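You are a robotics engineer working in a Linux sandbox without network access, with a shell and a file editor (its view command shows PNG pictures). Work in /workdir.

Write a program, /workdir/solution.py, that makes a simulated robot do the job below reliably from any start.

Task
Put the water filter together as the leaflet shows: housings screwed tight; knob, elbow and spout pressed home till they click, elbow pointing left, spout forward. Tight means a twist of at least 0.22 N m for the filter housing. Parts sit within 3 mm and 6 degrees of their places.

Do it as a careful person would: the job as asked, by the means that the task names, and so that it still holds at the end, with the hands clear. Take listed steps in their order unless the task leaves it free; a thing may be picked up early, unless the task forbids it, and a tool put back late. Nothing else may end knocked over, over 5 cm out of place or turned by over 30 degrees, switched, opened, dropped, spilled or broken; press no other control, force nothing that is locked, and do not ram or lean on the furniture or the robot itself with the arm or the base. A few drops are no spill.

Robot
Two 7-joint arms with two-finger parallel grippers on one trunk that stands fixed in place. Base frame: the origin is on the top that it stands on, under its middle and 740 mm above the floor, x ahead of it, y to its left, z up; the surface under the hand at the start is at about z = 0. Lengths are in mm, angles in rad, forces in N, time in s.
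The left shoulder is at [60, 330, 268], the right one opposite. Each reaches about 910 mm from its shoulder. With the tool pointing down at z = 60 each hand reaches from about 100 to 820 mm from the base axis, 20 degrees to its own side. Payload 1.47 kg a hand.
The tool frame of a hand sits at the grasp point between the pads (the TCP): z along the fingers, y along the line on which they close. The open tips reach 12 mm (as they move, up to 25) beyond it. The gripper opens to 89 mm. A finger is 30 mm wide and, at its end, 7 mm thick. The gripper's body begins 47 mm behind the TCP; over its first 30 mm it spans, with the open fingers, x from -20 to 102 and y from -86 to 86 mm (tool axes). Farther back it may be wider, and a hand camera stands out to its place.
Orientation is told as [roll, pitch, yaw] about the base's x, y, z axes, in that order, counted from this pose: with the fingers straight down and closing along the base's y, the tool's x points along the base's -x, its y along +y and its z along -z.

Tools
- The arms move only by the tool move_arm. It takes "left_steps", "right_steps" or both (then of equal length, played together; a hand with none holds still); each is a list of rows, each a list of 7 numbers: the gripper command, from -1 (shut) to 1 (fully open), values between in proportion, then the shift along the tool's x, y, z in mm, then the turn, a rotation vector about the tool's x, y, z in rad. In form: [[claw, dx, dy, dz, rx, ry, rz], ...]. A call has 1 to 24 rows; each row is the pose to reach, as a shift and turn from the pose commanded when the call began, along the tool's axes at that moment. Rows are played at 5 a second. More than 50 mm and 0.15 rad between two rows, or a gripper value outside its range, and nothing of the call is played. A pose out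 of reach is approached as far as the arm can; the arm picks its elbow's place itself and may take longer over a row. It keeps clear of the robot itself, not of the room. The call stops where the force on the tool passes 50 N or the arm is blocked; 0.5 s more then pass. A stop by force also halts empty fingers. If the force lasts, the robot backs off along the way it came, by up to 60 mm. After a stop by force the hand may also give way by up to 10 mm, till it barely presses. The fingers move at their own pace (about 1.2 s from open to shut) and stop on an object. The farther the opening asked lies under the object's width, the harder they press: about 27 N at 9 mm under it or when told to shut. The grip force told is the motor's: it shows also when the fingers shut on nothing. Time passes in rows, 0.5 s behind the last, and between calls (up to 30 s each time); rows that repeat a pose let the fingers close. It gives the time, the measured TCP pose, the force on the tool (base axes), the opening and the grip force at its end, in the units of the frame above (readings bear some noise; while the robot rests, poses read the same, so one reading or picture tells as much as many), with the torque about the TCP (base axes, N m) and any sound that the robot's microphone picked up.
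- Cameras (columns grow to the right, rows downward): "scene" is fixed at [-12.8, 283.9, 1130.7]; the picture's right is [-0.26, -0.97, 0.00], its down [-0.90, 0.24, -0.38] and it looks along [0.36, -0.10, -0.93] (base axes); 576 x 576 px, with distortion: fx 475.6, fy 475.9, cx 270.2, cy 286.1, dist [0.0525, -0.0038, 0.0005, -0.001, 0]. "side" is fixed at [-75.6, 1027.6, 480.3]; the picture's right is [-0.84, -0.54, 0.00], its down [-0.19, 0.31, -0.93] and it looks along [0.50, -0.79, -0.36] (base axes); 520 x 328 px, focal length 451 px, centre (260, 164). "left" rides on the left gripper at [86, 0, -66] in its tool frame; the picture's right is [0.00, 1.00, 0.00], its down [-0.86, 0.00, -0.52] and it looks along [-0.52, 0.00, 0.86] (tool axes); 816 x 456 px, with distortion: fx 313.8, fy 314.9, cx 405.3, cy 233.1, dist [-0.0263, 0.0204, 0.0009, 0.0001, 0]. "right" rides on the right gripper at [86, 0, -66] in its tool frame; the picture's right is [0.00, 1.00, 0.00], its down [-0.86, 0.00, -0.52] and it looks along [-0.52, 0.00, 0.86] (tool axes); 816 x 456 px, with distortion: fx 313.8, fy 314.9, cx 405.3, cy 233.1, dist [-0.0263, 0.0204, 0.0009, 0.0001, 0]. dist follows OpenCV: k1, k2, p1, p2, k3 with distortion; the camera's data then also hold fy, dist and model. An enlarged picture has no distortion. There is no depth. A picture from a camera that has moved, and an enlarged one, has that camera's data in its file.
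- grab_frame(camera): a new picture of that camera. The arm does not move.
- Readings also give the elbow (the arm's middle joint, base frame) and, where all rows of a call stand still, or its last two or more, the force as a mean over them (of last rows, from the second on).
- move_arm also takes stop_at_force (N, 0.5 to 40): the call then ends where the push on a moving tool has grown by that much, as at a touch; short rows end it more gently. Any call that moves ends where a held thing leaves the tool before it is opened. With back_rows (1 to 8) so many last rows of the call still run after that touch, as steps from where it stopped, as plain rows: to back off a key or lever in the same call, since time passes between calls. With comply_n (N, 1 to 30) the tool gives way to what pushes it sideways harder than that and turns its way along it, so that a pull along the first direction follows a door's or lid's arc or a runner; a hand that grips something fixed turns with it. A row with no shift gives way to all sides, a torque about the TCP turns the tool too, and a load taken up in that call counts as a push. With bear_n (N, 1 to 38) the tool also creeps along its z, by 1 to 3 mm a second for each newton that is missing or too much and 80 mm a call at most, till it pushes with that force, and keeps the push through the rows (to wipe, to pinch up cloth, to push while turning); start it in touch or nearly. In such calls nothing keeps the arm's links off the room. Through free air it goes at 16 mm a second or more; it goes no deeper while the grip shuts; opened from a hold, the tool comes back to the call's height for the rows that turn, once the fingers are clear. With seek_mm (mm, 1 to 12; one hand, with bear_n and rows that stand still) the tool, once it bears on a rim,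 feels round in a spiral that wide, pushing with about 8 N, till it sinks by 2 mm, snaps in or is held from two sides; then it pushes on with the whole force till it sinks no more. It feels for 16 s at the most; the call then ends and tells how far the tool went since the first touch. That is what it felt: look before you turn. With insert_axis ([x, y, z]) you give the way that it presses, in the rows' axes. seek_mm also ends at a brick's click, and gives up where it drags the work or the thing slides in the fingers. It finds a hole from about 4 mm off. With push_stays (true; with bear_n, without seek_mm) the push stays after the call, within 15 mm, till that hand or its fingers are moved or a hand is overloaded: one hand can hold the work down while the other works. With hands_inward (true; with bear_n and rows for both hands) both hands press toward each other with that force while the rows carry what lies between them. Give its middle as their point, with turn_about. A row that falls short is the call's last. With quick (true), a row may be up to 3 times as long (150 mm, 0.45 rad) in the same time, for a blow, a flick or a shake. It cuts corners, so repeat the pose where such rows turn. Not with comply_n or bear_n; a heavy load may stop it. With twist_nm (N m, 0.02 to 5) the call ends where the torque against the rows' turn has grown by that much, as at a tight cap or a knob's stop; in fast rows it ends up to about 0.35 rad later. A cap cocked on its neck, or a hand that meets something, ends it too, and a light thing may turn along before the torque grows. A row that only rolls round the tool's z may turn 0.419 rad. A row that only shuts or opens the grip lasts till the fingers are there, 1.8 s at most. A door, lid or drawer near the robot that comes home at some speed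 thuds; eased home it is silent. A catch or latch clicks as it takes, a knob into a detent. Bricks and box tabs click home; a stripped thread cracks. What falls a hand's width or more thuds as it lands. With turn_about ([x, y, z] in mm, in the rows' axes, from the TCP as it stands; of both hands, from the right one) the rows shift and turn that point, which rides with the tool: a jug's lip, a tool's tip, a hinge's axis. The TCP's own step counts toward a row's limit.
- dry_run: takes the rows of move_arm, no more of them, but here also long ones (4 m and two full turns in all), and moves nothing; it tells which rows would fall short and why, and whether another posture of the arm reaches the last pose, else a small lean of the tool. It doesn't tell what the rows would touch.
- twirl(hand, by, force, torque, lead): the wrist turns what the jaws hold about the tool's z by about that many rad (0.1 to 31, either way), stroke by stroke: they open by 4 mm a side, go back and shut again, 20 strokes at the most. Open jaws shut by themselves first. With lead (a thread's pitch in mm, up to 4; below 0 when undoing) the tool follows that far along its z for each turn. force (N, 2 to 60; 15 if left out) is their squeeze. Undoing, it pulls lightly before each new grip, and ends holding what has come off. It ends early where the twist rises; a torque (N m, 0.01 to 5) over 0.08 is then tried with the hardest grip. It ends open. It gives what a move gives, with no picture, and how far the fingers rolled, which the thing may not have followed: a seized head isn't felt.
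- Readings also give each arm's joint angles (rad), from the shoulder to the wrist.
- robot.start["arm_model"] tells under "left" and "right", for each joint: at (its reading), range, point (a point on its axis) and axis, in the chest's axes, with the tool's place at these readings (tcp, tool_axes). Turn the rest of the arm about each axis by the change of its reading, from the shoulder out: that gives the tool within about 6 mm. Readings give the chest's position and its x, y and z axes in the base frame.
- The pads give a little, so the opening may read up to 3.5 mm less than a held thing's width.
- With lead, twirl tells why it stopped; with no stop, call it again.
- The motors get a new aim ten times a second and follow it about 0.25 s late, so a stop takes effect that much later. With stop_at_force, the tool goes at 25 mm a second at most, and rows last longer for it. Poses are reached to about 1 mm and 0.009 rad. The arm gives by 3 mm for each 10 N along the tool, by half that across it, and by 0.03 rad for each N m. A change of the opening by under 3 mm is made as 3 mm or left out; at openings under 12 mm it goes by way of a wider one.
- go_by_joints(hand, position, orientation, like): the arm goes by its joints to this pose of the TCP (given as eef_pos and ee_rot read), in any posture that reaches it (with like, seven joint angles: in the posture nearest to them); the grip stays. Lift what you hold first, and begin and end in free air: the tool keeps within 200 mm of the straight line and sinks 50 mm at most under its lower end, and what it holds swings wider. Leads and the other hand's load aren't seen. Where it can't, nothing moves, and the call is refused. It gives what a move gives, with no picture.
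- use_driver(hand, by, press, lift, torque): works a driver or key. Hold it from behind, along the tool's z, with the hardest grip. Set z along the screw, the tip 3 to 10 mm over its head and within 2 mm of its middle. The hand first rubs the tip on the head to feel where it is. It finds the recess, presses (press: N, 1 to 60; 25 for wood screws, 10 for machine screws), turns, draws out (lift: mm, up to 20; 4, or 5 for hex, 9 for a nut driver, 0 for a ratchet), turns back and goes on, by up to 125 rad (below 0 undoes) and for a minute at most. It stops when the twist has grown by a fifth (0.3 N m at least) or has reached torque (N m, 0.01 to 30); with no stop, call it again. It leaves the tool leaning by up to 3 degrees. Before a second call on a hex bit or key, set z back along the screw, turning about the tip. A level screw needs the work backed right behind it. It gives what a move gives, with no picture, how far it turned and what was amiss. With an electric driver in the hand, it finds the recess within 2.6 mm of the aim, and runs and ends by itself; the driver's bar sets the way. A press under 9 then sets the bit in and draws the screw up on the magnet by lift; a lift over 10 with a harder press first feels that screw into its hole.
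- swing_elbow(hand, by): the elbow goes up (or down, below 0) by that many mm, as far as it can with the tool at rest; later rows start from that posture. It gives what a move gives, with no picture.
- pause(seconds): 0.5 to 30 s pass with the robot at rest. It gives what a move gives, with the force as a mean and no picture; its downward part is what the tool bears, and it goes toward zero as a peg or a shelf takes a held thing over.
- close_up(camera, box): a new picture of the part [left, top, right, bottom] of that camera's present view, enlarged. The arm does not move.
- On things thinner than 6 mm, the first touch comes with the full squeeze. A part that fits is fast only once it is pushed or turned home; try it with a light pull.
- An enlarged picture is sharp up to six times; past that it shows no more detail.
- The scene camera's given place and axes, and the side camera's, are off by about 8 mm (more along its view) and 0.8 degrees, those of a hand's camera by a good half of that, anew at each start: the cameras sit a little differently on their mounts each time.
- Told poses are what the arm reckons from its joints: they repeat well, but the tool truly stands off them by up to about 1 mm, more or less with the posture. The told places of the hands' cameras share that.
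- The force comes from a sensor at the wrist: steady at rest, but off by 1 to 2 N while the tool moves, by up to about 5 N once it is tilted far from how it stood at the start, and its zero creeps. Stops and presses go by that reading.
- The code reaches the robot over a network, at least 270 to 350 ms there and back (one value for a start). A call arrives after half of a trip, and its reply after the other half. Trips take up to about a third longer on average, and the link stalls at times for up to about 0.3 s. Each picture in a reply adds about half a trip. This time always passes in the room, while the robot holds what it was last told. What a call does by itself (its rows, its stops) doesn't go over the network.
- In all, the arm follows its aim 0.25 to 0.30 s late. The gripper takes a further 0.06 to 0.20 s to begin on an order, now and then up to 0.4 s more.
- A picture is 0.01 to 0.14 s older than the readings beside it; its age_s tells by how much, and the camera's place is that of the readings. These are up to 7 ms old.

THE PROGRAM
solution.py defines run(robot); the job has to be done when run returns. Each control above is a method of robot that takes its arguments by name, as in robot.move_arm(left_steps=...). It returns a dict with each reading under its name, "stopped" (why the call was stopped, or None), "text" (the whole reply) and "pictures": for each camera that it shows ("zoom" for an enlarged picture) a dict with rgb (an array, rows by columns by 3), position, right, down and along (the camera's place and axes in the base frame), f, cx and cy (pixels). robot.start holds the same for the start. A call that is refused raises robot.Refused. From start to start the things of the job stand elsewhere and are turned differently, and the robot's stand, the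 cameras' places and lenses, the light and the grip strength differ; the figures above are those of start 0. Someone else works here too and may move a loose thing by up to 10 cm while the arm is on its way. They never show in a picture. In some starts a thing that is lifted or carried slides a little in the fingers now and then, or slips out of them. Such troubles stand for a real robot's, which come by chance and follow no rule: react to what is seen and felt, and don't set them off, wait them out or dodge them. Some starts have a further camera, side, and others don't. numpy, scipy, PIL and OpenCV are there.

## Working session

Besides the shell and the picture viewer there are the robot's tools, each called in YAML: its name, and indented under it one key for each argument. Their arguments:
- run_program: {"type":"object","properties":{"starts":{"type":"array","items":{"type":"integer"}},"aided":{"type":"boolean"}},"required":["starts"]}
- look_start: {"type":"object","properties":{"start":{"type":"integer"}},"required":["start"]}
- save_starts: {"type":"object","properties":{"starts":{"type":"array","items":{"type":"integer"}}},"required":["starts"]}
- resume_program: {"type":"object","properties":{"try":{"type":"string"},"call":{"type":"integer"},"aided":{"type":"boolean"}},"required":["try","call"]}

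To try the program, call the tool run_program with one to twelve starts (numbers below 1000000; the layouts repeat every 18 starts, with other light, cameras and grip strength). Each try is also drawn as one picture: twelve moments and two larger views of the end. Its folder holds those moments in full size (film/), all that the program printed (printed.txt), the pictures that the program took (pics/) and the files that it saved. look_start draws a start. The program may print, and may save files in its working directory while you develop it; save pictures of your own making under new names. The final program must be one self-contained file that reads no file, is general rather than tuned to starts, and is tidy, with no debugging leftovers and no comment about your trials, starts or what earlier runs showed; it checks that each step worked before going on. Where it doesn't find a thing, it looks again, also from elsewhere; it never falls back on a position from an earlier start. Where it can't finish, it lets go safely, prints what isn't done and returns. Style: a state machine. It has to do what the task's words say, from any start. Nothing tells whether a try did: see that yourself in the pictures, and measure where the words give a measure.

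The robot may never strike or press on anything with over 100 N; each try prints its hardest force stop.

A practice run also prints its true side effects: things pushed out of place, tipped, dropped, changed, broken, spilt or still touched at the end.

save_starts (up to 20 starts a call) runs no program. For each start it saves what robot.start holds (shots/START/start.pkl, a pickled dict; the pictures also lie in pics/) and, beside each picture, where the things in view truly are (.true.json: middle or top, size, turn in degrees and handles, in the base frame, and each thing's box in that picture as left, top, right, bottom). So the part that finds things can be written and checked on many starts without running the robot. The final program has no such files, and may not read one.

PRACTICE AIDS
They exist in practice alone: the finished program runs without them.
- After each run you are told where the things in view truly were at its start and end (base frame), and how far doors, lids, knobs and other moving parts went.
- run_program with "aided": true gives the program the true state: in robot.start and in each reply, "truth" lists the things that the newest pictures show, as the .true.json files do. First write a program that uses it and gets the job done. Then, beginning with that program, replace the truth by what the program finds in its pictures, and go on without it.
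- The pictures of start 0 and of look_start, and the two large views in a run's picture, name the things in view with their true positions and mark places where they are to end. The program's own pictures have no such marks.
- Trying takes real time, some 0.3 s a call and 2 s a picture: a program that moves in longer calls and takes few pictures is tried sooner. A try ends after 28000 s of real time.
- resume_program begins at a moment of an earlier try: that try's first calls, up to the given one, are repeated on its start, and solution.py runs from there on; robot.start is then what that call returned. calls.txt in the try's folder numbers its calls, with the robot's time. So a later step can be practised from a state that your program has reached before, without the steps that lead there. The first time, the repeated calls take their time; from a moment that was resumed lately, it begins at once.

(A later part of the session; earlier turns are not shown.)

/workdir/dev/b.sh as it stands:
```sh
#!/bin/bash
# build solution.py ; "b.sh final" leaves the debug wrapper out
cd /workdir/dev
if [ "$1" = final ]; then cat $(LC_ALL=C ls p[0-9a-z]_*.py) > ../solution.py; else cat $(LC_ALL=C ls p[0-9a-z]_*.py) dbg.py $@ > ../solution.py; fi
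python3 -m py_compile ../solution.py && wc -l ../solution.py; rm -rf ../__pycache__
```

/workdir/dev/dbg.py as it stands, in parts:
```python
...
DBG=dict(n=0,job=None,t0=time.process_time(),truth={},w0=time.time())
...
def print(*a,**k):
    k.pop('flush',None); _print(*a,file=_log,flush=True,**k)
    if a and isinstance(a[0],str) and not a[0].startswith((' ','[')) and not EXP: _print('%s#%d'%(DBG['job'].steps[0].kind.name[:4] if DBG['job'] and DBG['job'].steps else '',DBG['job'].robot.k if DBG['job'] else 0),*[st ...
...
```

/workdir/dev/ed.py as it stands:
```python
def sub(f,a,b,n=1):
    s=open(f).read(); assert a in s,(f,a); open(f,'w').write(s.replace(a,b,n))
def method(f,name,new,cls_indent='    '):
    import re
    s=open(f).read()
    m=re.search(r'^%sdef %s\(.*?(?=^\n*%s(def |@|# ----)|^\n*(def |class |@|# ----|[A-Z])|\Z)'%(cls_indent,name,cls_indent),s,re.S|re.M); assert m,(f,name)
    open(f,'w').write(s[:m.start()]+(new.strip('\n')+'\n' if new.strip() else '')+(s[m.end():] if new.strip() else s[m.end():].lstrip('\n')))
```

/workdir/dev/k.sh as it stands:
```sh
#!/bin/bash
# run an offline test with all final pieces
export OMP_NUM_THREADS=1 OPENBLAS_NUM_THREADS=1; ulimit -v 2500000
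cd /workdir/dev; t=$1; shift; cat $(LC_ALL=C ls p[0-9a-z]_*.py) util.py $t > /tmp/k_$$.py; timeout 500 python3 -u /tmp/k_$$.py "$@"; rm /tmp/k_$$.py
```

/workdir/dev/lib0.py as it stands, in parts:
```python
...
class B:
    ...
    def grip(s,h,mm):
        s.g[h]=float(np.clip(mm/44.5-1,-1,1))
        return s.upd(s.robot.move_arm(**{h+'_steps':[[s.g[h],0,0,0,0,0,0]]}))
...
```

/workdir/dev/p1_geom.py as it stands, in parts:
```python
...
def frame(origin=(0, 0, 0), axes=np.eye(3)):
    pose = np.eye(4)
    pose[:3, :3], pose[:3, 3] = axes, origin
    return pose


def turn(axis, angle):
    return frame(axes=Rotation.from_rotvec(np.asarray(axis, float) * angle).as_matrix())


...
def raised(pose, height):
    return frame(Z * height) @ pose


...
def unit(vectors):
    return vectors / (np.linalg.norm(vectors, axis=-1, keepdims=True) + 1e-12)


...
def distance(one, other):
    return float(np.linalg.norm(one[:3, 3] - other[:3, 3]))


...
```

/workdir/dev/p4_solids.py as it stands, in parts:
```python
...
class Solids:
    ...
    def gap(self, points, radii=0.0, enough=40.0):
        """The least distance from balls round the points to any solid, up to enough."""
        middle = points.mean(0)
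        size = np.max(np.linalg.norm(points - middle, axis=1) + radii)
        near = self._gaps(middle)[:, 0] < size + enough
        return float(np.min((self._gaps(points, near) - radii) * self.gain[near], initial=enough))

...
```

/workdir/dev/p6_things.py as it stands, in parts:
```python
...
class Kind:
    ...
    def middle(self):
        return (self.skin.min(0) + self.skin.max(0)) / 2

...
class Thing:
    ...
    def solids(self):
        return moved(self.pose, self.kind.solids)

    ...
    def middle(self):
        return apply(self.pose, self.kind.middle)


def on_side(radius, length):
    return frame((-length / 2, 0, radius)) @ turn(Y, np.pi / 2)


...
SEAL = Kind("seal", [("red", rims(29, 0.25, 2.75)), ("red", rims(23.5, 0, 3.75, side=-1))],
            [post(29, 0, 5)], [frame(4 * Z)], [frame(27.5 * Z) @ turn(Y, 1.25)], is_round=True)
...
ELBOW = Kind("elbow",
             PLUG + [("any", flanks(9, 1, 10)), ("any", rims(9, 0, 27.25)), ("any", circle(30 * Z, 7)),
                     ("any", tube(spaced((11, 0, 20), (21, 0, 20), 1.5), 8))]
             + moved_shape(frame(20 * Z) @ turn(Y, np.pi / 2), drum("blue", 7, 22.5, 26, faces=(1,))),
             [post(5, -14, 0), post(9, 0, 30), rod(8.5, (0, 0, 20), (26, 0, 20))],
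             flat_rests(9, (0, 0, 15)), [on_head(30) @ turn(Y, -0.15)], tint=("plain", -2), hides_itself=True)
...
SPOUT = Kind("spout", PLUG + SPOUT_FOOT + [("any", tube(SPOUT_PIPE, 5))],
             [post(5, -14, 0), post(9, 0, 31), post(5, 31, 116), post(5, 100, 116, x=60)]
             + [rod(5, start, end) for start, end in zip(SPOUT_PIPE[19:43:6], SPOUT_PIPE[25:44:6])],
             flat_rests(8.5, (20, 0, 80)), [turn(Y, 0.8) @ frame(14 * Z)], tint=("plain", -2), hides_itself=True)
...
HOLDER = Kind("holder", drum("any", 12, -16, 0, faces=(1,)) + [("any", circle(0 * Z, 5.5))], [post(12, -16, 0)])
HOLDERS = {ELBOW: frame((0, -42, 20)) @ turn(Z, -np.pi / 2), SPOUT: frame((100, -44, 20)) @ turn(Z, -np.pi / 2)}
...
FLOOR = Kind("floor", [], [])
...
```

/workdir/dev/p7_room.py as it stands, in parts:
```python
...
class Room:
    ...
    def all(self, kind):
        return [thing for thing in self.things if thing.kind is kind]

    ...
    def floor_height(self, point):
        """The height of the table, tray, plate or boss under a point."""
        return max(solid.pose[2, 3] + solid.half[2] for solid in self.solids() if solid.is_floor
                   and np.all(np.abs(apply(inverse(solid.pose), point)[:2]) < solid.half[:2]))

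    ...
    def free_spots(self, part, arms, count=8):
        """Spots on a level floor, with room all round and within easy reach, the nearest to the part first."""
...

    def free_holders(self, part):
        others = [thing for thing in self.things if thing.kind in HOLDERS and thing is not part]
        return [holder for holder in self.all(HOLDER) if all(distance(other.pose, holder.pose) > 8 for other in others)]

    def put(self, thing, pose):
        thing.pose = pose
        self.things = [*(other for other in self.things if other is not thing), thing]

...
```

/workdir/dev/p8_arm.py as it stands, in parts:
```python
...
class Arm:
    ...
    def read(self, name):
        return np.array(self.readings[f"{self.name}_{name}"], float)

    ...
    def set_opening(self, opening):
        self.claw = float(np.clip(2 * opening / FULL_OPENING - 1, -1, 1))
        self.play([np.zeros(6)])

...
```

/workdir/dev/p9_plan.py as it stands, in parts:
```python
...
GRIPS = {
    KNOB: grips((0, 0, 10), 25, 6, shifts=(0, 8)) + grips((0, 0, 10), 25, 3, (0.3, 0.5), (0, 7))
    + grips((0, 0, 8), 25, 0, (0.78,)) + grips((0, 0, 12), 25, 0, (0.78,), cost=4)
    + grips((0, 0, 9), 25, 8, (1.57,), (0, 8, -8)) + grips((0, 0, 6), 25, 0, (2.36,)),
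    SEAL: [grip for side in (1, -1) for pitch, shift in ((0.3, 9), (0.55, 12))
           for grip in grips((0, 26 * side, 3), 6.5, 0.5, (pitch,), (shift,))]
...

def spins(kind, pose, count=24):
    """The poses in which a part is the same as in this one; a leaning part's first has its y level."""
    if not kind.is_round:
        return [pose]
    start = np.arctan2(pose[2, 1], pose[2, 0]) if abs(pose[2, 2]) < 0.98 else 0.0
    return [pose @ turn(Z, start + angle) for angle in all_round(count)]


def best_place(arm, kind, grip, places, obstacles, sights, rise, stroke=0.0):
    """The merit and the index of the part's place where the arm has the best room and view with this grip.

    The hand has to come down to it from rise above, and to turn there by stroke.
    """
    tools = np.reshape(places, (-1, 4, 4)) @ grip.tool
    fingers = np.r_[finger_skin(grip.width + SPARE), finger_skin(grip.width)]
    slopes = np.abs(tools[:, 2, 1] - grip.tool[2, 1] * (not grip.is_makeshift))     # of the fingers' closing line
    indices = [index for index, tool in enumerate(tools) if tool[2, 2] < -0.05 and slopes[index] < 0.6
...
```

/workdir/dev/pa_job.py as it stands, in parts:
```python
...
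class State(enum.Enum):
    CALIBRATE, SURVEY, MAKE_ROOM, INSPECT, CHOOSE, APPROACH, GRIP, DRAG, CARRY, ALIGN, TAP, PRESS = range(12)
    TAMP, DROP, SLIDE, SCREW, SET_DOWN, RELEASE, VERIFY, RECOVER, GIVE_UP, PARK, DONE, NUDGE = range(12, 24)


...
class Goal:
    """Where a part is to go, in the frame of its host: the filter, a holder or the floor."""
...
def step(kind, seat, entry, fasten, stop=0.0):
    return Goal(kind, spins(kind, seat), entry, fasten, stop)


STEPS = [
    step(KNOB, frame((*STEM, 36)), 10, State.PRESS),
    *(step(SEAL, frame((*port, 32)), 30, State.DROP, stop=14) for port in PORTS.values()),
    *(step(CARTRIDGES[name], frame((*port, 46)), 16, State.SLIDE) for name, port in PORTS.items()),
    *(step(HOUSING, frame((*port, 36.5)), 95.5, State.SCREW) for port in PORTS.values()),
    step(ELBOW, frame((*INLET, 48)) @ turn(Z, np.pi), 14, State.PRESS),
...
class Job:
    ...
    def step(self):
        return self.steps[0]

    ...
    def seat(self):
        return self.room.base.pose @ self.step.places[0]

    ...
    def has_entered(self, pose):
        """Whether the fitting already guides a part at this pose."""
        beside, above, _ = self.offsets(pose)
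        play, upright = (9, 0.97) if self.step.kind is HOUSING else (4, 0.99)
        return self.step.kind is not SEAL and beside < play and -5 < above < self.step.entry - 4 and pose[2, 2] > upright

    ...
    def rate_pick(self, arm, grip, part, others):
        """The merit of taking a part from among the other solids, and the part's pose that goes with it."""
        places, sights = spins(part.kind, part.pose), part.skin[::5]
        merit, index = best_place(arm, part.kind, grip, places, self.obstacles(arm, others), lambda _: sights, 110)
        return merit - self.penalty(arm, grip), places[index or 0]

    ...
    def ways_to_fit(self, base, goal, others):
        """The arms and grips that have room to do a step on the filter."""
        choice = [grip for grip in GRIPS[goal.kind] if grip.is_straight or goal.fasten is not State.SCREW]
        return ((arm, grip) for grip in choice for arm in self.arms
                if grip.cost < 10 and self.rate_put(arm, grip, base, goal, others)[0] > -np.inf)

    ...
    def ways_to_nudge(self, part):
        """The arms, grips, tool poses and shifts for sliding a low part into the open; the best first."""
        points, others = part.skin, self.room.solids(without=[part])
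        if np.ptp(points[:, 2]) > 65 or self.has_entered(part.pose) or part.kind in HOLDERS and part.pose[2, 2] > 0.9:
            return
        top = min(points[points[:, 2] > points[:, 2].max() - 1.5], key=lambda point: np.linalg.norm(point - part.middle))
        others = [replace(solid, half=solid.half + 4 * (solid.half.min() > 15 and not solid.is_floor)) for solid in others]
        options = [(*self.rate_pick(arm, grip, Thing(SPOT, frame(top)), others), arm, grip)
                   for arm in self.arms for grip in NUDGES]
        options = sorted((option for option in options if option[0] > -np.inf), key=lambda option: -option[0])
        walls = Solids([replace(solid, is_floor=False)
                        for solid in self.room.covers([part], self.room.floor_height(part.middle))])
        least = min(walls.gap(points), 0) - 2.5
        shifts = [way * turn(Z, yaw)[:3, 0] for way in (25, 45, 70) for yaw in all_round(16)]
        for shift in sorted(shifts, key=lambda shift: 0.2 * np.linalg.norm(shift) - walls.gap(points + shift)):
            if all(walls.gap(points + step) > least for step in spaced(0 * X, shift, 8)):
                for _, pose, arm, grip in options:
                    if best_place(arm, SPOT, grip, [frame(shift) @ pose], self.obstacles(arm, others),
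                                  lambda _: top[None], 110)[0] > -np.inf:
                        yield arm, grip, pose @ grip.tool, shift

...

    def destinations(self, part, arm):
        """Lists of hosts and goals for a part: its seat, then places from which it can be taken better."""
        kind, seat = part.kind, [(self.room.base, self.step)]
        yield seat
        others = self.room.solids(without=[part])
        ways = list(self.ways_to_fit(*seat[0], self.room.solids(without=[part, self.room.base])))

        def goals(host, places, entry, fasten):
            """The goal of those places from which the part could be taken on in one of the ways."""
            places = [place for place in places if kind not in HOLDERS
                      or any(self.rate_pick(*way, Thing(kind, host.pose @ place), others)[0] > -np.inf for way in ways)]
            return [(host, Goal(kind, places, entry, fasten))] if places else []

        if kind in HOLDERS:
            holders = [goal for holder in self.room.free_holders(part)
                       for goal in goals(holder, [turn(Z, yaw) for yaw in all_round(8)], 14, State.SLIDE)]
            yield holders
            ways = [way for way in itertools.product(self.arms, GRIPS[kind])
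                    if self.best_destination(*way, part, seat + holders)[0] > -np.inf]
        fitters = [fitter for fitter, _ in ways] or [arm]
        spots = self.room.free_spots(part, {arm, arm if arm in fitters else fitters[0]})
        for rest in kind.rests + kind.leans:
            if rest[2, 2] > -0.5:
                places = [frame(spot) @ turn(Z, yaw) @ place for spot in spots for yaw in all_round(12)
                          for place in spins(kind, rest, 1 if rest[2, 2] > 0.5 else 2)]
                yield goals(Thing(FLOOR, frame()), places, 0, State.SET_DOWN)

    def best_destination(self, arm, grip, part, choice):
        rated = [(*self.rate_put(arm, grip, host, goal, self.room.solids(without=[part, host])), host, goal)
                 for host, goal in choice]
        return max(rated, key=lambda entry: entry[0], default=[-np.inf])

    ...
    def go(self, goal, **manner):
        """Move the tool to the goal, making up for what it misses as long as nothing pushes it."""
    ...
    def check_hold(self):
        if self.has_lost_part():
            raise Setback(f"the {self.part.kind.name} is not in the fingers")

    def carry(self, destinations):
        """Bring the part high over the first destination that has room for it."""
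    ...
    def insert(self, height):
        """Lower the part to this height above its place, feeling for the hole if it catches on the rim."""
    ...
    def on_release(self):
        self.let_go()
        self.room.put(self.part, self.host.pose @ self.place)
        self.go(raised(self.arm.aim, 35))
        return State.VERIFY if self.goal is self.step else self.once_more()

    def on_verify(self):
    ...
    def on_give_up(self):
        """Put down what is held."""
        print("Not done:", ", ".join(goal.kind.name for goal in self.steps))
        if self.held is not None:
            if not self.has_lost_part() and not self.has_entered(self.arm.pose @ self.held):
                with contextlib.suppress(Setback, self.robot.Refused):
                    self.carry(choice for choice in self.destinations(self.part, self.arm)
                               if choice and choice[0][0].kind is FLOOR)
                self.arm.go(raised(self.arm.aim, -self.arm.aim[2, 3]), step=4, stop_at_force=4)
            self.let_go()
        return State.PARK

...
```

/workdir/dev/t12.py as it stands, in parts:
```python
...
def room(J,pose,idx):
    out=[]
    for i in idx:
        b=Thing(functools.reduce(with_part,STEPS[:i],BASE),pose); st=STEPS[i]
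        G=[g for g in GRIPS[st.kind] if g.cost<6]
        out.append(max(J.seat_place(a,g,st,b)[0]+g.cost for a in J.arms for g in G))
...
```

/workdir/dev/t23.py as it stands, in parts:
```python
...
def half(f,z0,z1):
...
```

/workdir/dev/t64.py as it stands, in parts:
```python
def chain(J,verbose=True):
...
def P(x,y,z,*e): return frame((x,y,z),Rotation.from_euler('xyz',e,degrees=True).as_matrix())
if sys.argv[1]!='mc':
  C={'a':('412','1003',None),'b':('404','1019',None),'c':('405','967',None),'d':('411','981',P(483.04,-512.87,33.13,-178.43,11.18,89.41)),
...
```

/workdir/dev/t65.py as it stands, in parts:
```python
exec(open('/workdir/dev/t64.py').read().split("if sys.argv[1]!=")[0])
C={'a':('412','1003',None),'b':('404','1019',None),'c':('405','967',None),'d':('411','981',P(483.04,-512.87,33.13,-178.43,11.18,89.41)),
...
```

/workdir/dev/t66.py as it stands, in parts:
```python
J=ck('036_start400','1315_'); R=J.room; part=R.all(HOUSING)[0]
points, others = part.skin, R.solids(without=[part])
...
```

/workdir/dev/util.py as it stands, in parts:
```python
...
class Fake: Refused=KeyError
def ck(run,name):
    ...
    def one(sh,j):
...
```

```bash
cd /workdir/dev; cat > e_tmp.py <<'E'
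from ed import *
f='pa_job.py'
sub(f,'''for sliding a low part into the open; the best first."""''','''for sliding a low, round part into the open; the best first."""''')
sub(f,'''or self.has_entered(part.pose) or part.kind in HOLDERS and part.pose[2, 2] > 0.9:
            return
        top = min(points[points[:, 2] > points[:, 2].max() - 1.5], key=lambda point: np.linalg.norm(point - part.middle))
        others = [replace(solid, half=solid.half + 4 * (solid.half.min() > 15 and not solid.is_floor)) for solid in others]
''','''or self.has_entered(part.pose) or not part.kind.is_round:
            return
        top = np.r_[part.middle[:2], points[:, 2].max()]
''')
E
python3 e_tmp.py; cat >> t64.py <<'E'
else:
  rng=np.random.default_rng(int(sys.argv[2])); K=sys.argv[3]
  cks=[f for f in sorted(glob.glob('/workdir/runs/034_start*/log.txt'))]
  t00=time.time()
  while time.time()-t00<420:
    f=cks[rng.integers(len(cks))]; run=f.split('/')[3]
    c=[m for m in re.findall(r'\[(\d+) t\S+ cpu\S+\] CHOOSE \w+ '+K,open(f).read())]
    if not c: continue
    call=c[rng.integers(len(c))]; J=ck(run,call+'_CHOOSE'); R=J.room; kind=J.step.kind
    if not R.all(kind) or J.has_entered(R.all(kind)[0].pose): continue
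    part=R.all(kind)[0]; a=part.middle; b=J.seat[:3,3]; keep=R.all(kind)[1:]; R.things=[t for t in R.things if t.kind is not kind]
    O=Solids([replace(s,is_floor=False) for s in R.solids()+[x for t in keep for x in t.solids]])
    for _ in range(300):
        xy=(a+(b-a)*rng.random()**2+rng.normal(0,50 if kind in HOLDERS else 110,3))*(1,1,0)
        rs=[r for r in kind.rests]; rest=rs[-1] if kind not in HOLDERS and rng.random()<.3 else rs[rng.integers(len(rs)) if kind in HOLDERS else min(1,len(rs)-1)]
        if not(R.table[0][1]<xy[1]<R.table[1][1] and 60<xy[0]): continue
        pose=raised(frame(xy)@turn(Z,rng.uniform(0,6.3))@rest,R.floor_height(xy)-4*(kind is SEAL))
        if O.gap(Thing(kind,raised(pose,1)).skin)>-.3: break
    else: continue
    R.things+=[Thing(kind,pose)]+[Thing(replace(kind,name='o'),t.pose) for t in keep]
    print(run,call,kind.name[:8],Thing(kind,pose).middle.round(),pose[:3,2].round(1),chain(J))
E
./k.sh t64.py i; (./k.sh t64.py mc 1 elbow > /tmp/o1 2>&1 & ./k.sh t64.py mc 2 spout > /tmp/o2 2>&1; wait; cat /tmp/o1 /tmp/o2)
```

```text
i 400 housing [array([ 714., -211.,   27.])] nudge[-45.   0.] r9>base OK (2s)
034_start374 639 elbow [ 439. -221.   13.] [1.  0.3 0. ] r12>holder r0>base OK (4s)
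034_start363 652 elbow [ 361. -363.   13.] [1.  0.1 0. ] r28>floor r13>holder r5>base OK (25s)
034_start360 611 elbow [ 361. -188.   13.] [1.  0.2 0. ] r11>holder r21>base OK (5s)
034_start364 646 elbow [ 382. -335.   13.] [ 0.9 -0.4  0. ] r16>floor r11>holder r21>base OK (43s)
034_start373 635 elbow [ 529. -332.   41.] [0.7 0.7 0. ] r27>floor r11>holder r0>base OK (24s)
034_start373 635 elbow [ 398. -563.   13.] [-0.9 -0.5  0. ] r13>holder r20>base OK (3s)
034_start374 639 elbow [ 355. -268.   13.] [-0.1 -1.   0. ] r11>holder r0>base OK (5s)
034_start361 638 elbow [ 280. -607.   14.] [0.5 0.9 0. ] r12>holder r25>base OK (3s)
034_start373 635 elbow [ 529. -341.    9.] [ 0.9 -0.4  0. ] NONE (0s)
034_start366 703 elbow [ 329. -543.   13.] [0.7 0.7 0. ] r13>holder r0>base OK (3s)
034_start367 645 elbow [ 343. -282.   13.] [-0.8 -0.5  0. ] r32>floor r13>holder r1>base OK (34s)
034_start366 703 elbow [ 534. -577.    9.] [0.9 0.4 0. ] r14>floor r13>holder r0>base OK (16s)
034_start366 703 elbow [ 560. -423.    9.] [0.5 0.9 0. ] r15>floor r11>holder r0>base OK (24s)
034_start366 703 elbow [ 557. -382.    9.] [-0.6 -0.8  0. ] r11>holder r0>base OK (3s)
034_start362 599 elbow [ 287. -524.   13.] [ 0.1 -1.   0. ] r11>holder r1>base OK (3s)
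034_start366 703 elbow [ 437. -502.   13.] [-0.8 -0.6  0. ] r11>holder r0>base OK (3s)
034_start367 645 elbow [ 371. -281.   13.] [-1.  -0.2  0. ] r26>floor r11>holder r0>base OK (50s)
034_start373 635 elbow [ 393. -569.   13.] [1.  0.1 0. ] r14>floor r13>holder r20>base OK (18s)
034_start374 639 elbow [ 407. -277.   13.] [-1.   0.2  0. ] r27>floor r11>holder r0>base OK (60s)
034_start361 608 elbow [ 268. -596.   14.] [0.2 1.  0. ] r12>holder r25>base OK (3s)
034_start360 611 elbow [ 467. -184.   13.] [-0.9  0.4  0. ] r11>holder r21>base OK (5s)
034_start361 608 elbow [ 207. -691.   14.] [-0.3 -1.   0. ] r12>holder r25>base OK (3s)
034_start374 639 elbow [ 372. -354.   13.] [1.  0.1 0. ] r32>floor r13>holder r0>base OK (26s)
034_start360 611 elbow [ 402. -178.   13.] [ 0.5 -0.9  0. ] r17>floor r10>holder r1>base OK (35s)
034_start362 599 elbow [ 363. -530.   13.] [0.9 0.5 0. ] r11>holder r1>base OK (3s)
034_start360 611 elbow [ 306. -245.   13.] [ 0.7 -0.7  0. ] l16>floor r11>holder r21>base OK (57s)
034_start373 694 spout [ 450. -722.    8.] [-1.   0.1  0. ] r32>floor r16>holder r0>base OK (14s)
034_start374 730 spout [ 400. -267.   13.] [ 1.  -0.3  0. ] r15>holder r0>base OK (3s)
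034_start360 672 spout [ 528. -189.    8.] [-1. -0.  0.] l16>base OK (1s)
034_start360 672 spout [ 454. -324.   13.] [0.1 1.  0. ] r15>holder l0>base OK (3s)
034_start364 713 spout [ 318. -104.   42.] [-0.8 -0.6  0. ] l29>floor r15>holder r0>base OK (38s)
034_start364 713 spout [ 302. -272.   13.] [-1.  -0.1  0. ] r12>floor r15>holder r0>base OK (36s)
034_start366 762 spout [ 468. -384.    8.] [ 1.  -0.1  0. ] r28>floor r16>holder r0>base OK (13s)
034_start367 710 spout [ 561. -169.    8.] [0.1 1.  0. ] r16>holder l2>base OK (4s)
034_start362 661 spout [ 527. -657.    8.] [-0.2 -1.   0. ] r15>holder r0>base OK (2s)
034_start362 661 spout [ 442. -386.    8.] [-0.9  0.5  0. ] r36>floor r16>holder r0>base OK (15s)
034_start364 713 spout [ 393. -293.   13.] [ 0.9 -0.5  0. ] r16>holder r0>base OK (3s)
034_start374 730 spout [ 390. -311.   13.] [0.1 1.  0. ] r29>floor r15>holder r0>base OK (33s)
034_start374 730 spout [ 376. -247.   13.] [-0.3  0.9  0. ] r15>holder r0>base OK (3s)
034_start363 743 spout [ 463. -119.   41.] [0.9 0.4 0. ] r16>holder r0>base OK (3s)
034_start360 672 spout [ 363. -231.   13.] [0.8 0.6 0. ] r15>holder l0>base OK (4s)
034_start364 713 spout [ 345. -337.   13.] [0.9 0.3 0. ] r15>holder r0>base OK (3s)
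034_start364 713 spout [ 412. -369.   13.] [-0.7  0.7  0. ] r16>holder r0>base OK (3s)
034_start374 730 spout [ 377. -289.   13.] [-0.8  0.5  0. ] r16>base OK (1s)
034_start360 672 spout [ 444. -251.   13.] [-0.1  1.   0. ] r15>holder l0>base OK (3s)
034_start363 743 spout [ 579. -354.    8.] [ 0.5 -0.9  0. ] r16>holder r0>base OK (2s)
034_start363 743 spout [ 563. -310.    8.] [ 0.9 -0.4  0. ] r29>floor r15>holder r0>base OK (25s)
034_start361 703 spout [ 475. -370.    8.] [ 1.  -0.2  0. ] r27>floor r16>holder r0>base OK (14s)
034_start363 743 spout [ 590. -110.    8.] [ 1.  -0.3  0. ] r20>floor r16>holder r0>base OK (26s)
034_start374 730 spout [ 341. -343.   13.] [-1.  -0.1  0. ] r12>floor r15>holder r0>base OK (37s)
034_start362 661 spout [ 481. -589.   13.] [-1.  0.  0.] r33>floor r15>holder r0>base OK (22s)
034_start367 710 spout [ 676. -233.    8.] [-0.3  1.   0. ] r32>floor r16>holder l2>base OK (17s)
034_start360 672 spout [ 519. -262.   13.] [0. 1. 0.] r29>floor r15>holder l0>base OK (36s)
034_start367 710 spout [ 400. -417.   12.] [ 1. -0.  0.] r29>floor r15>holder l7>base OK (22s)
034_start374 730 spout [ 454. -305.   13.] [-0.4 -0.9  0. ] r16>base OK (0s)
034_start361 703 spout [ 485. -735.    8.] [0.2 1.  0. ] r16>holder r0>base OK (2s)
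034_start364 713 spout [ 400. -372.   13.] [1.  0.2 0. ] r15>holder r0>base OK (3s)
034_start374 730 spout [ 424. -175.   13.] [-0.1 -1.   0. ] r9>holder r0>base OK (3s)
034_start367 710 spout [582. -96.   8.] [0.8 0.6 0. ] r26>floor r15>holder l7>base OK (33s)
```

```bash
cd /workdir/dev; sed -i 's/time.time()-t00<420/time.time()-t00<170/' t64.py; (for k in seal knob; do ./k.sh t64.py mc 1 $k; done > /tmp/o1 2>&1 & for k in housing '\w+.cartridge'; do ./k.sh t64.py mc 2 $k; done > /tmp/o2 2>&1; wait; for f in /tmp/o1 /tmp/o2; do awk '{print $3}' $f | sort | uniq -c; grep -v "\] [lr][0-9]*>base OK" $f; done)
```

```text
     12 knob
     46 seal
034_start366 168 knob [ 380. -456.   17.] [ 0.3 -1.   0. ] NONE (1s)
034_start364 83 knob [270. -84.  13.] [-0.1 -1.   0. ] r16>floor r14>base OK (15s)
034_start363 101 knob [ 321. -365.   16.] [ 0.2 -1.   0. ] NONE (2s)
034_start366 168 knob [ 347. -332.   13.] [-1.  -0.1  0. ] r17>floor r14>base OK (10s)
034_start367 85 knob [ 243. -151.   13.] [ 0.5 -0.9  0. ] l19>floor l14>base OK (17s)
034_start363 101 knob [439. -53.  41.] [ 0. -0. -1.] r21>floor r14>base OK (20s)
034_start360 85 knob [ 148. -166.    9.] [-0. -0. -1.] nudge[-10.  23.] nudge[ 0. 25.] nudge[10. 23.] nudge[10. 23.] nudge[23. 10.] (70s)
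034_start371 81 knob [ 371. -532.   17.] [ 0.4 -0.9  0. ] nudge[-18. -18.] r15>floor r15>floor r15>floor r15>floor (39s)
     15 carbon
     49 housing
     25 mineral
     17 sediment
034_start362 424 housing [ 328. -555.   57.] [-0.  0. -1.] r16>floor r4>base OK (5s)
034_start360 511 housing [648. 228.  28.] [-0.8  0.7  0. ] l14>floor l12>base OK (5s)
034_start367 384 housing [ 481. -270.   56.] [ 0. -0. -1.] r16>floor r10>base OK (7s)
034_start361 369 housing [ 136. -674.   33.] [-0.1 -1.   0. ] r2>floor r0>floor r0>floor r0>floor r0>floor (15s)
034_start362 503 housing [ 100. -438.   52.] [ 0. -0. -1.] r15>floor r9>base OK (4s)
034_start373 429 housing [ 593. -334.   52.] [ 0.  0. -1.] r16>floor r5>base OK (5s)
034_start374 367 housing [ 363. -258.   57.] [-0.  0. -1.] r16>floor r5>base OK (6s)
034_start362 503 housing [  98. -781.   52.] [ 0.  0. -1.] r16>floor r9>base OK (4s)
034_start366 609 housing [ 130. -538.   52.] [-0. -0. -1.] r15>floor r4>base OK (4s)
034_start363 374 housing [ 385. -378.   56.] [ 0.  0. -1.] r16>floor r5>base OK (5s)
034_start364 530 housing [148. -67.  52.] [-0. -0. -1.] r15>floor r10>base OK (6s)
034_start363 552 housing [ 290. -419.   56.] [-0. -0. -1.] r15>floor r7>base OK (6s)
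034_start373 353 housing [ 576. -476.   52.] [ 0.  0. -1.] r16>floor l12>base OK (4s)
034_start362 503 housing [ 312. -391.   28.] [-1.  0.  0.] r14>floor r9>base OK (4s)
034_start374 367 housing [666. -99.  28.] [0.7 0.7 0. ] r15>floor l12>base OK (5s)
034_start361 437 housing [ 319. -477.   52.] [ 0.  0. -1.] r15>floor r8>base OK (5s)
034_start367 460 housing [ 445. -135.   52.] [-0.  0. -1.] r16>floor r14>floor r11>base OK (9s)
034_start366 528 housing [ 301. -714.   52.] [-0. -0. -1.] r16>floor r9>base OK (4s)
034_start370 522 housing [ 333. -504.   57.] [-0. -0. -1.] r16>floor r5>base OK (5s)
034_start374 367 housing [205. -79.  52.] [-0. -0. -1.] r15>floor l7>base OK (5s)
034_start366 528 housing [ 425. -528.   57.] [-0.  0. -1.] r16>floor r4>base OK (5s)
034_start364 465 housing [ 261. -308.   57.] [ 0. -0. -1.] r15>floor r9>floor r0>floor r0>floor r0>floor (20s)
034_start365 293 mineral  [ 607. -166.   19.] [-0.8 -0.6  0. ] r12>floor r10>base OK (6s)
034_start362 296 mineral  [ 168. -219.   19.] [-0.1 -1.   0. ] nudge[25.  0.] l11>floor r5>base OK (9s)
034_start363 286 carbon c [114. -31.  19.] [-0.3  0.9  0. ] r11>floor r4>base OK (8s)
034_start364 269 carbon c [250. 293.  23.] [-0.9  0.4  0. ] r12>floor r4>base OK (6s)
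034_start373 276 carbon c [ 259. -161.   19.] [-0.8 -0.6  0. ] l11>floor l11>floor l11>floor l11>floor l11>floor (31s)
034_start362 229 sediment [ 490. -125.   19.] [ 0.8 -0.5  0. ] r12>floor r9>base OK (6s)
034_start365 293 mineral  [ 345. -290.   19.] [1.  0.3 0. ] r11>floor r8>base OK (7s)
034_start363 323 mineral  [301. 320.  23.] [-0.9  0.5  0. ] r12>floor l7>base OK (9s)
034_start374 320 mineral  [274. 172.  19.] [-0.7  0.7  0. ] r12>floor r9>base OK (9s)
034_start362 229 sediment [568. -82.  19.] [0.8 0.6 0. ] r12>floor r9>base OK (4s)
034_start367 267 sediment [433. 290.  23.] [-1.   0.3  0. ] l12>floor l4>base OK (4s)
034_start360 306 mineral  [249. 459.  23.] [-0.4 -0.9  0. ] l12>floor l7>base OK (6s)
034_start366 373 carbon c [308. -27.  23.] [ 0.8 -0.6  0. ] nudge[-42.  17.] r11>floor r7>base OK (11s)
```

```bash
cd /workdir/dev; cat > e_tmp.py <<'E'
from ed import *
f='pa_job.py'
method(f,'destinations','''
    def destinations(self, part, arm):
        """Lists of hosts and goals for a part: its seat, then places from which it can be taken to an earlier one."""
        kind, earlier = part.kind, [(self.room.base, self.step)]
        yield earlier
        others = self.room.solids(without=[part])
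        ways = list(self.ways_to_fit(*earlier[0], self.room.solids(without=[part, self.room.base])))
        fitters = [fitter for fitter, _ in ways] or [arm]
        for stopovers in self.room.stopovers(part, {arm, arm if arm in fitters else fitters[0]}):
            choice = []
            for host, places in stopovers:
                places = [place for place in places if any(
                    self.rate_pick(*way, Thing(kind, host.pose @ place), others)[0] > -np.inf for way in ways)]
                entry, fasten = (14, State.SLIDE) if host.kind is HOLDER else (0, State.SET_DOWN)
                choice += [(host, Goal(kind, places, entry, fasten))] if places else []
            yield choice
            earlier = earlier + choice
            ways = [way for way in itertools.product(self.arms, GRIPS[kind])
                    if self.best_destination(*way, part, earlier)[0] > -np.inf]
''')
f='p7_room.py'
method(f,'free_holders','''
    def stopovers(self, part, arms):
        """Lists of hosts with places on them where a part can be left: free holders first, then the floor."""
        kind = part.kind
        if kind in HOLDERS:
            others = [thing for thing in self.things if thing.kind in HOLDERS and thing is not part]
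            yield [(holder, [turn(Z, yaw) for yaw in all_round(8)]) for holder in self.all(HOLDER)
                   if all(distance(other.pose, holder.pose) > 8 for other in others)]
        spots = self.free_spots(part, arms)
        for rest in kind.rests + kind.leans:
            if rest[2, 2] > -0.5:
                poses = spins(kind, rest, 1 if rest[2, 2] > 0.5 else 2)
                yield [(Thing(FLOOR, frame()), [frame(spot) @ turn(Z, yaw) @ pose
                                                for spot in spots for yaw in all_round(12) for pose in poses])]
''')
s=open('p9_plan.py').read(); a=s.index('def spins('); b=s.index('def best_place(')
sp=s[a:b]; open('p9_plan.py','w').write(s[:a]+s[b:])
sub('p6_things.py','def on_side(',sp+'def on_side(')
E
python3 e_tmp.py; cat > t66.py <<'E'
exec(open('/workdir/dev/t64.py').read().split("if sys.argv[1]!=")[0])
for run,call,p,d in eval(sys.argv[1]):
    J=ck(run,call+'_CHOOSE'); R=J.room; kind=J.step.kind; keep=R.all(kind)[1:]; R.things=[t for t in R.things if t.kind is not kind]
    d=unit(np.array(d,float)); A=Rotation.align_vectors([d],[Z])[0].as_matrix(); pose=frame(p,A)@frame(-kind.middle)
    R.things+=[Thing(kind,pose)]+[Thing(replace(kind,name='o'),t.pose) for t in keep]
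    print(run,kind.name,J.seat[:3,3],[(a.name,GRIPS[kind].index(g)) for a,g in J.ways_to_fit(R.base,J.step,R.solids(without=[R.base]))],chain(J))
E
(./k.sh t66.py "[('034_start361','369',(136,-674,33),(-.1,-1,0)),('034_start364','465',(261,-308,57),(0,0.001,-1))]" > /tmp/o1 2>&1 & ./k.sh t66.py "[('034_start373','276',(259,-161,19),(-.8,-.6,0)),('034_start371','81',(353,-550,17),(.4,-.9,0))]" > /tmp/o2 2>&1; wait; cat /tmp/o1 /tmp/o2)
```

```text
034_start361 housing [ 291.25 -306.43   37.51] [] nudge[32. 32.] nudge[ 0. 25.] nudge[ -0. -25.] nudge[ 0. 25.] nudge[ -0. -25.] (17s)
034_start364 housing [441.79 -69.66  36.88] [] NONE (4s)
034_start373 carbon cartridge [ 515.7  -275.22   46.14] [('right', 0), ('left', 1), ('right', 1), ('left', 2), ('right', 2), ('left', 3), ('right', 3), ('left', 4), ('right', 4), ('left', 5), ('right', 5), ('left', 6), ('right', 6)] l11>floor r8>base OK (110s)
034_start371 knob [ 457.71 -318.05   34.96] [('right', 0), ('right', 1), ('right', 2), ('left', 3), ('right', 3), ('left', 4), ('right', 4), ('left', 5), ('right', 5), ('left', 6), ('right', 6), ('left', 7), ('right', 7), ('left', 8), ('right', 8), ('left', 9), ('right', 9), ('left', 10), ('right', 10), ('left', 11), ('right', 11), ('left', 12), ('right', 12)] r15>floor r14>base OK (83s)
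```

```bash
cd /workdir/dev; cat > e_tmp.py <<'E'
from ed import *
method('p7_room.py','stopovers','''
    def free_holders(self, part):
        others = [thing for thing in self.things if thing.kind in HOLDERS and thing is not part]
        return [holder for holder in self.all(HOLDER) if all(distance(other.pose, holder.pose) > 8 for other in others)]
''')
s=open('p6_things.py').read(); a=s.index('def spins('); b=s.index('def on_side(')
sp=s[a:b]; open('p6_things.py','w').write(s[:a]+s[b:]); sub('p9_plan.py','def best_place(',sp+'def best_place(')
f='pa_job.py'
method(f,'destinations','''
    def floor_goals(self, part, arms):
        """For each way that a part can be laid down, the floor and a goal with free places on it."""
        kind, spots = part.kind, self.room.free_spots(part, arms)
        for rest in kind.rests + kind.leans:
            if rest[2, 2] > -0.5 and spots:
                places = [frame(spot) @ turn(Z, yaw) @ place for spot in spots for yaw in all_round(12)
                          for place in spins(kind, rest, 1 if rest[2, 2] > 0.5 else 2)]
                yield [(Thing(FLOOR, frame()), Goal(kind, places, 0, State.SET_DOWN))]

    def destinations(self, part, arm):
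        """Lists of hosts and goals for a part: its seat, then places from which it can be taken to an earlier one."""
        kind, earlier = part.kind, [(self.room.base, self.step)]
        yield earlier
        ways = list(self.ways_to_fit(*earlier[0], self.room.solids(without=[part, self.room.base])))
        fitters = [fitter for fitter, _ in ways] or [arm]
        obstacles = {each: self.obstacles(each, self.room.solids(without=[part])) for each in self.arms}

        def is_handy(pose):
            return any(best_place(each, kind, grip, spins(kind, pose, 12), obstacles[each],
                                  lambda place: place[None, :3, 3], 110)[0] > -np.inf for each, grip in ways)

        stages = list(self.floor_goals(part, {arm, arm if arm in fitters else fitters[0]}))
        if kind in HOLDERS:
            stages.insert(0, [(holder, Goal(kind, [turn(Z, yaw) for yaw in all_round(8)], 14, State.SLIDE))
                              for holder in self.room.free_holders(part)])
        for stage in stages:
            choice = []
            for host, goal in stage:
                if places := list(itertools.islice((place for place in goal.places if is_handy(host.pose @ place)), 48)):
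                    choice.append((host, replace(goal, places=places)))
            yield choice
            earlier = earlier + choice
            ways = [way for way in itertools.product(self.arms, GRIPS[kind])
                    if self.best_destination(*way, part, earlier)[0] > -np.inf]
''')
sub(f,'''                    self.carry(choice for choice in self.destinations(self.part, self.arm)
                               if choice and choice[0][0].kind is FLOOR)''','''                    self.carry(self.floor_goals(self.part, [self.arm]))''')
E
python3 e_tmp.py; (./k.sh t66.py "[('034_start373','276',(259,-161,19),(-.8,-.6,0)),('034_start362','503',(100,-438,52),(0,0.001,-1))]" > /tmp/o1 2>&1 & ./k.sh t64.py abcdfh > /tmp/o2 2>&1; wait; cat /tmp/o1 /tmp/o2 | sed 's/\[(.*)\]//')
```

```text
034_start373 carbon cartridge [ 515.7  -275.22   46.14]  l12>floor r7>base OK (48s)
034_start362 housing [ 372.09 -263.51   35.63]  r15>floor r9>base OK (42s)
a 412 elbow [array([ 599., -198.,    9.])] r15>floor r11>holder r0>base OK (48s)
b 404 elbow [array([ 527., -331.,   10.])] r14>floor r13>holder r0>base OK (20s)
c 405 spout [array([ 453., -350.,   11.])] r26>floor r15>holder r0>base OK (27s)
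d 411 elbow [array([ 483., -506.,   26.])] r34>floor r11>holder r0>base OK (32s)
f 411 spout [array([ 379., -317.,   36.])] r27>floor r16>holder r0>base OK (15s)
h 407 seal [array([ 585., -102.,   29.])] nudge[-23. -10.] r10>floor r4>base OK (80s)
```

```bash
cd /workdir/dev; cat > e_tmp.py <<'E'
from ed import *
f='pa_job.py'
sub(f,'''        self.room.put(self.part, self.host.pose @ self.place)
        self.go(raised(self.arm.aim, 35))
''','''        self.room.put(self.part, self.host.pose @ self.place)
        self.part.is_sure = not self.grip.is_makeshift
        self.go(raised(self.arm.aim, 35))
''')
sub(f,'''    CALIBRATE, SURVEY, MAKE_ROOM, INSPECT, CHOOSE, APPROACH, GRIP, DRAG, CARRY, ALIGN, TAP, PRESS = range(12)
    TAMP, DROP, SLIDE, SCREW, SET_DOWN, RELEASE, VERIFY, RECOVER, GIVE_UP, PARK, DONE, NUDGE = range(12, 24)''','''    CALIBRATE, SURVEY, MAKE_ROOM, INSPECT, CHOOSE, NUDGE, APPROACH, GRIP, DRAG, CARRY, ALIGN, TAP = range(12)
    PRESS, TAMP, DROP, SLIDE, SCREW, SET_DOWN, RELEASE, VERIFY, RECOVER, GIVE_UP, PARK, DONE = range(12, 24)''')
E
python3 e_tmp.py; cat > x9.py <<'E'

DBG['t_end']=2500; W_MAX=62*60
Job.MOST_SETBACKS=7
_in=Job.__init__
def _in2(self,robot):
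    _in(self,robot); k=int(abs(robot.start['right_eef_pos'][0])*10+abs(robot.start['left_eef_pos'][1])*10)
    DBG['rng']=np.random.default_rng(k)
    self.steps=[STEPS[i] for i in ([10,11,1,2,0,5,7] if k%2 else [11,10,1,2,7,5,0])]
Job.__init__=_in2
_tv=Job.travel
def _tv2(self,arm,goal):
    D=DBG.setdefault('dropped',[])
    if sys._getframe(1).f_code.co_name=='carry' and self.goal is self.step and D.count(self.step)<(2 if self.step.kind in (SEAL,ELBOW,SPOUT) else 1):
        rng=DBG['rng']; D.append(self.step); self.setbacks=0
        f=rng.uniform(0,1)**2; p=(arm.aim if f<.5 else goal).copy(); p[:3,3]=(1-f)*arm.aim[:3,3]+f*goal[:3,3]
        tilt=rng.uniform(-.8,.8)*(self.step.kind is SEAL)+rng.uniform(-.15,.15)
        for up,t in itertools.product((0,30,70),(tilt,-tilt,0)):
            try: _tv(self,arm,raised(p,up)@turn(X,t))
            except NoWay: continue
            print('     DROPPING',self.part.kind.name,'at',(arm.pose@self.held)[:3,3],'f %.2f'%f)
            DBG['nudge']=self.step.kind.is_round and rng.random()<(.25 if self.step.kind is SEAL else .8)
            arm.set_opening(min(89,self.grip.width+25)); arm.call('pause',seconds=1); arm.set_opening(0); self.check_hold(); break
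    return _tv(self,arm,goal)
Job.travel=_tv2
_gu=Job.on_give_up
def _gu2(self):
    print('SKIP',self.step.kind.name)
    if self.held is not None or len(self.steps)==1: return _gu(self)
    self.steps.pop(0); self.setbacks, self.trouble, self.is_tight = 0, None, False; self.sounds.clear(); self.failures.clear()
    return State.INSPECT
Job.on_give_up=_gu2
_ch=Job.on_choose
def _ch2(self):
    if DBG.pop('nudge',0) and any(map(any,map(self.ways_to_nudge,self.room.all(self.step.kind)))): print('     FORCED NUDGE'); return State.NUDGE
    return _ch(self)
Job.on_choose=_ch2
_su=Job.on_survey
def _su2(self):
    if self.room.table is None:
        S=self.steps; self.steps=list(STEPS); r=_su(self); self.steps=S; return r
    if sum(1 for _ in DBG.setdefault('sv',[]) if _ is self.step)>=4: self.setbacks=99; return State.GIVE_UP
    DBG['sv'].append(self.step)
    return _su(self)
Job.on_survey=_su2
E
./b.sh x9.py
```

```text
2506 ../solution.py
```

```bash
cd /workdir/dev; python3 - <<'E'
from ed import *
sub('x9.py','([10,11,1,2,0,5,7] if k%2 else [11,10,1,2,7,5,0])','([10,11,1,2,0,5,7] if k%2 else [11,10,1,2,5,7,0])+[3,4,6,8,9]')
sub('x9.py','''def _ch2(self):
''','''def _ch2(self):
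    if len(self.steps)<=5: return State.PARK
''')
s=open('x9.py').read(); a=s.index("    if self.room.table is None:"); b=s.index("    if sum(1 for _")
open('x9.py','w').write(s[:a]+s[b:].replace('>=4','>=5'))
E
./b.sh x9.py; tail -12 x9.py
```

```text
2505 ../solution.py
_ch=Job.on_choose
def _ch2(self):
    if len(self.steps)<=5: return State.PARK
    if DBG.pop('nudge',0) and any(map(any,map(self.ways_to_nudge,self.room.all(self.step.kind)))): print('     FORCED NUDGE'); return State.NUDGE
    return _ch(self)
Job.on_choose=_ch2
_su=Job.on_survey
def _su2(self):
    if sum(1 for _ in DBG.setdefault('sv',[]) if _ is self.step)>=5: self.setbacks=99; return State.GIVE_UP
    DBG['sv'].append(self.step)
    return _su(self)
Job.on_survey=_su2
```

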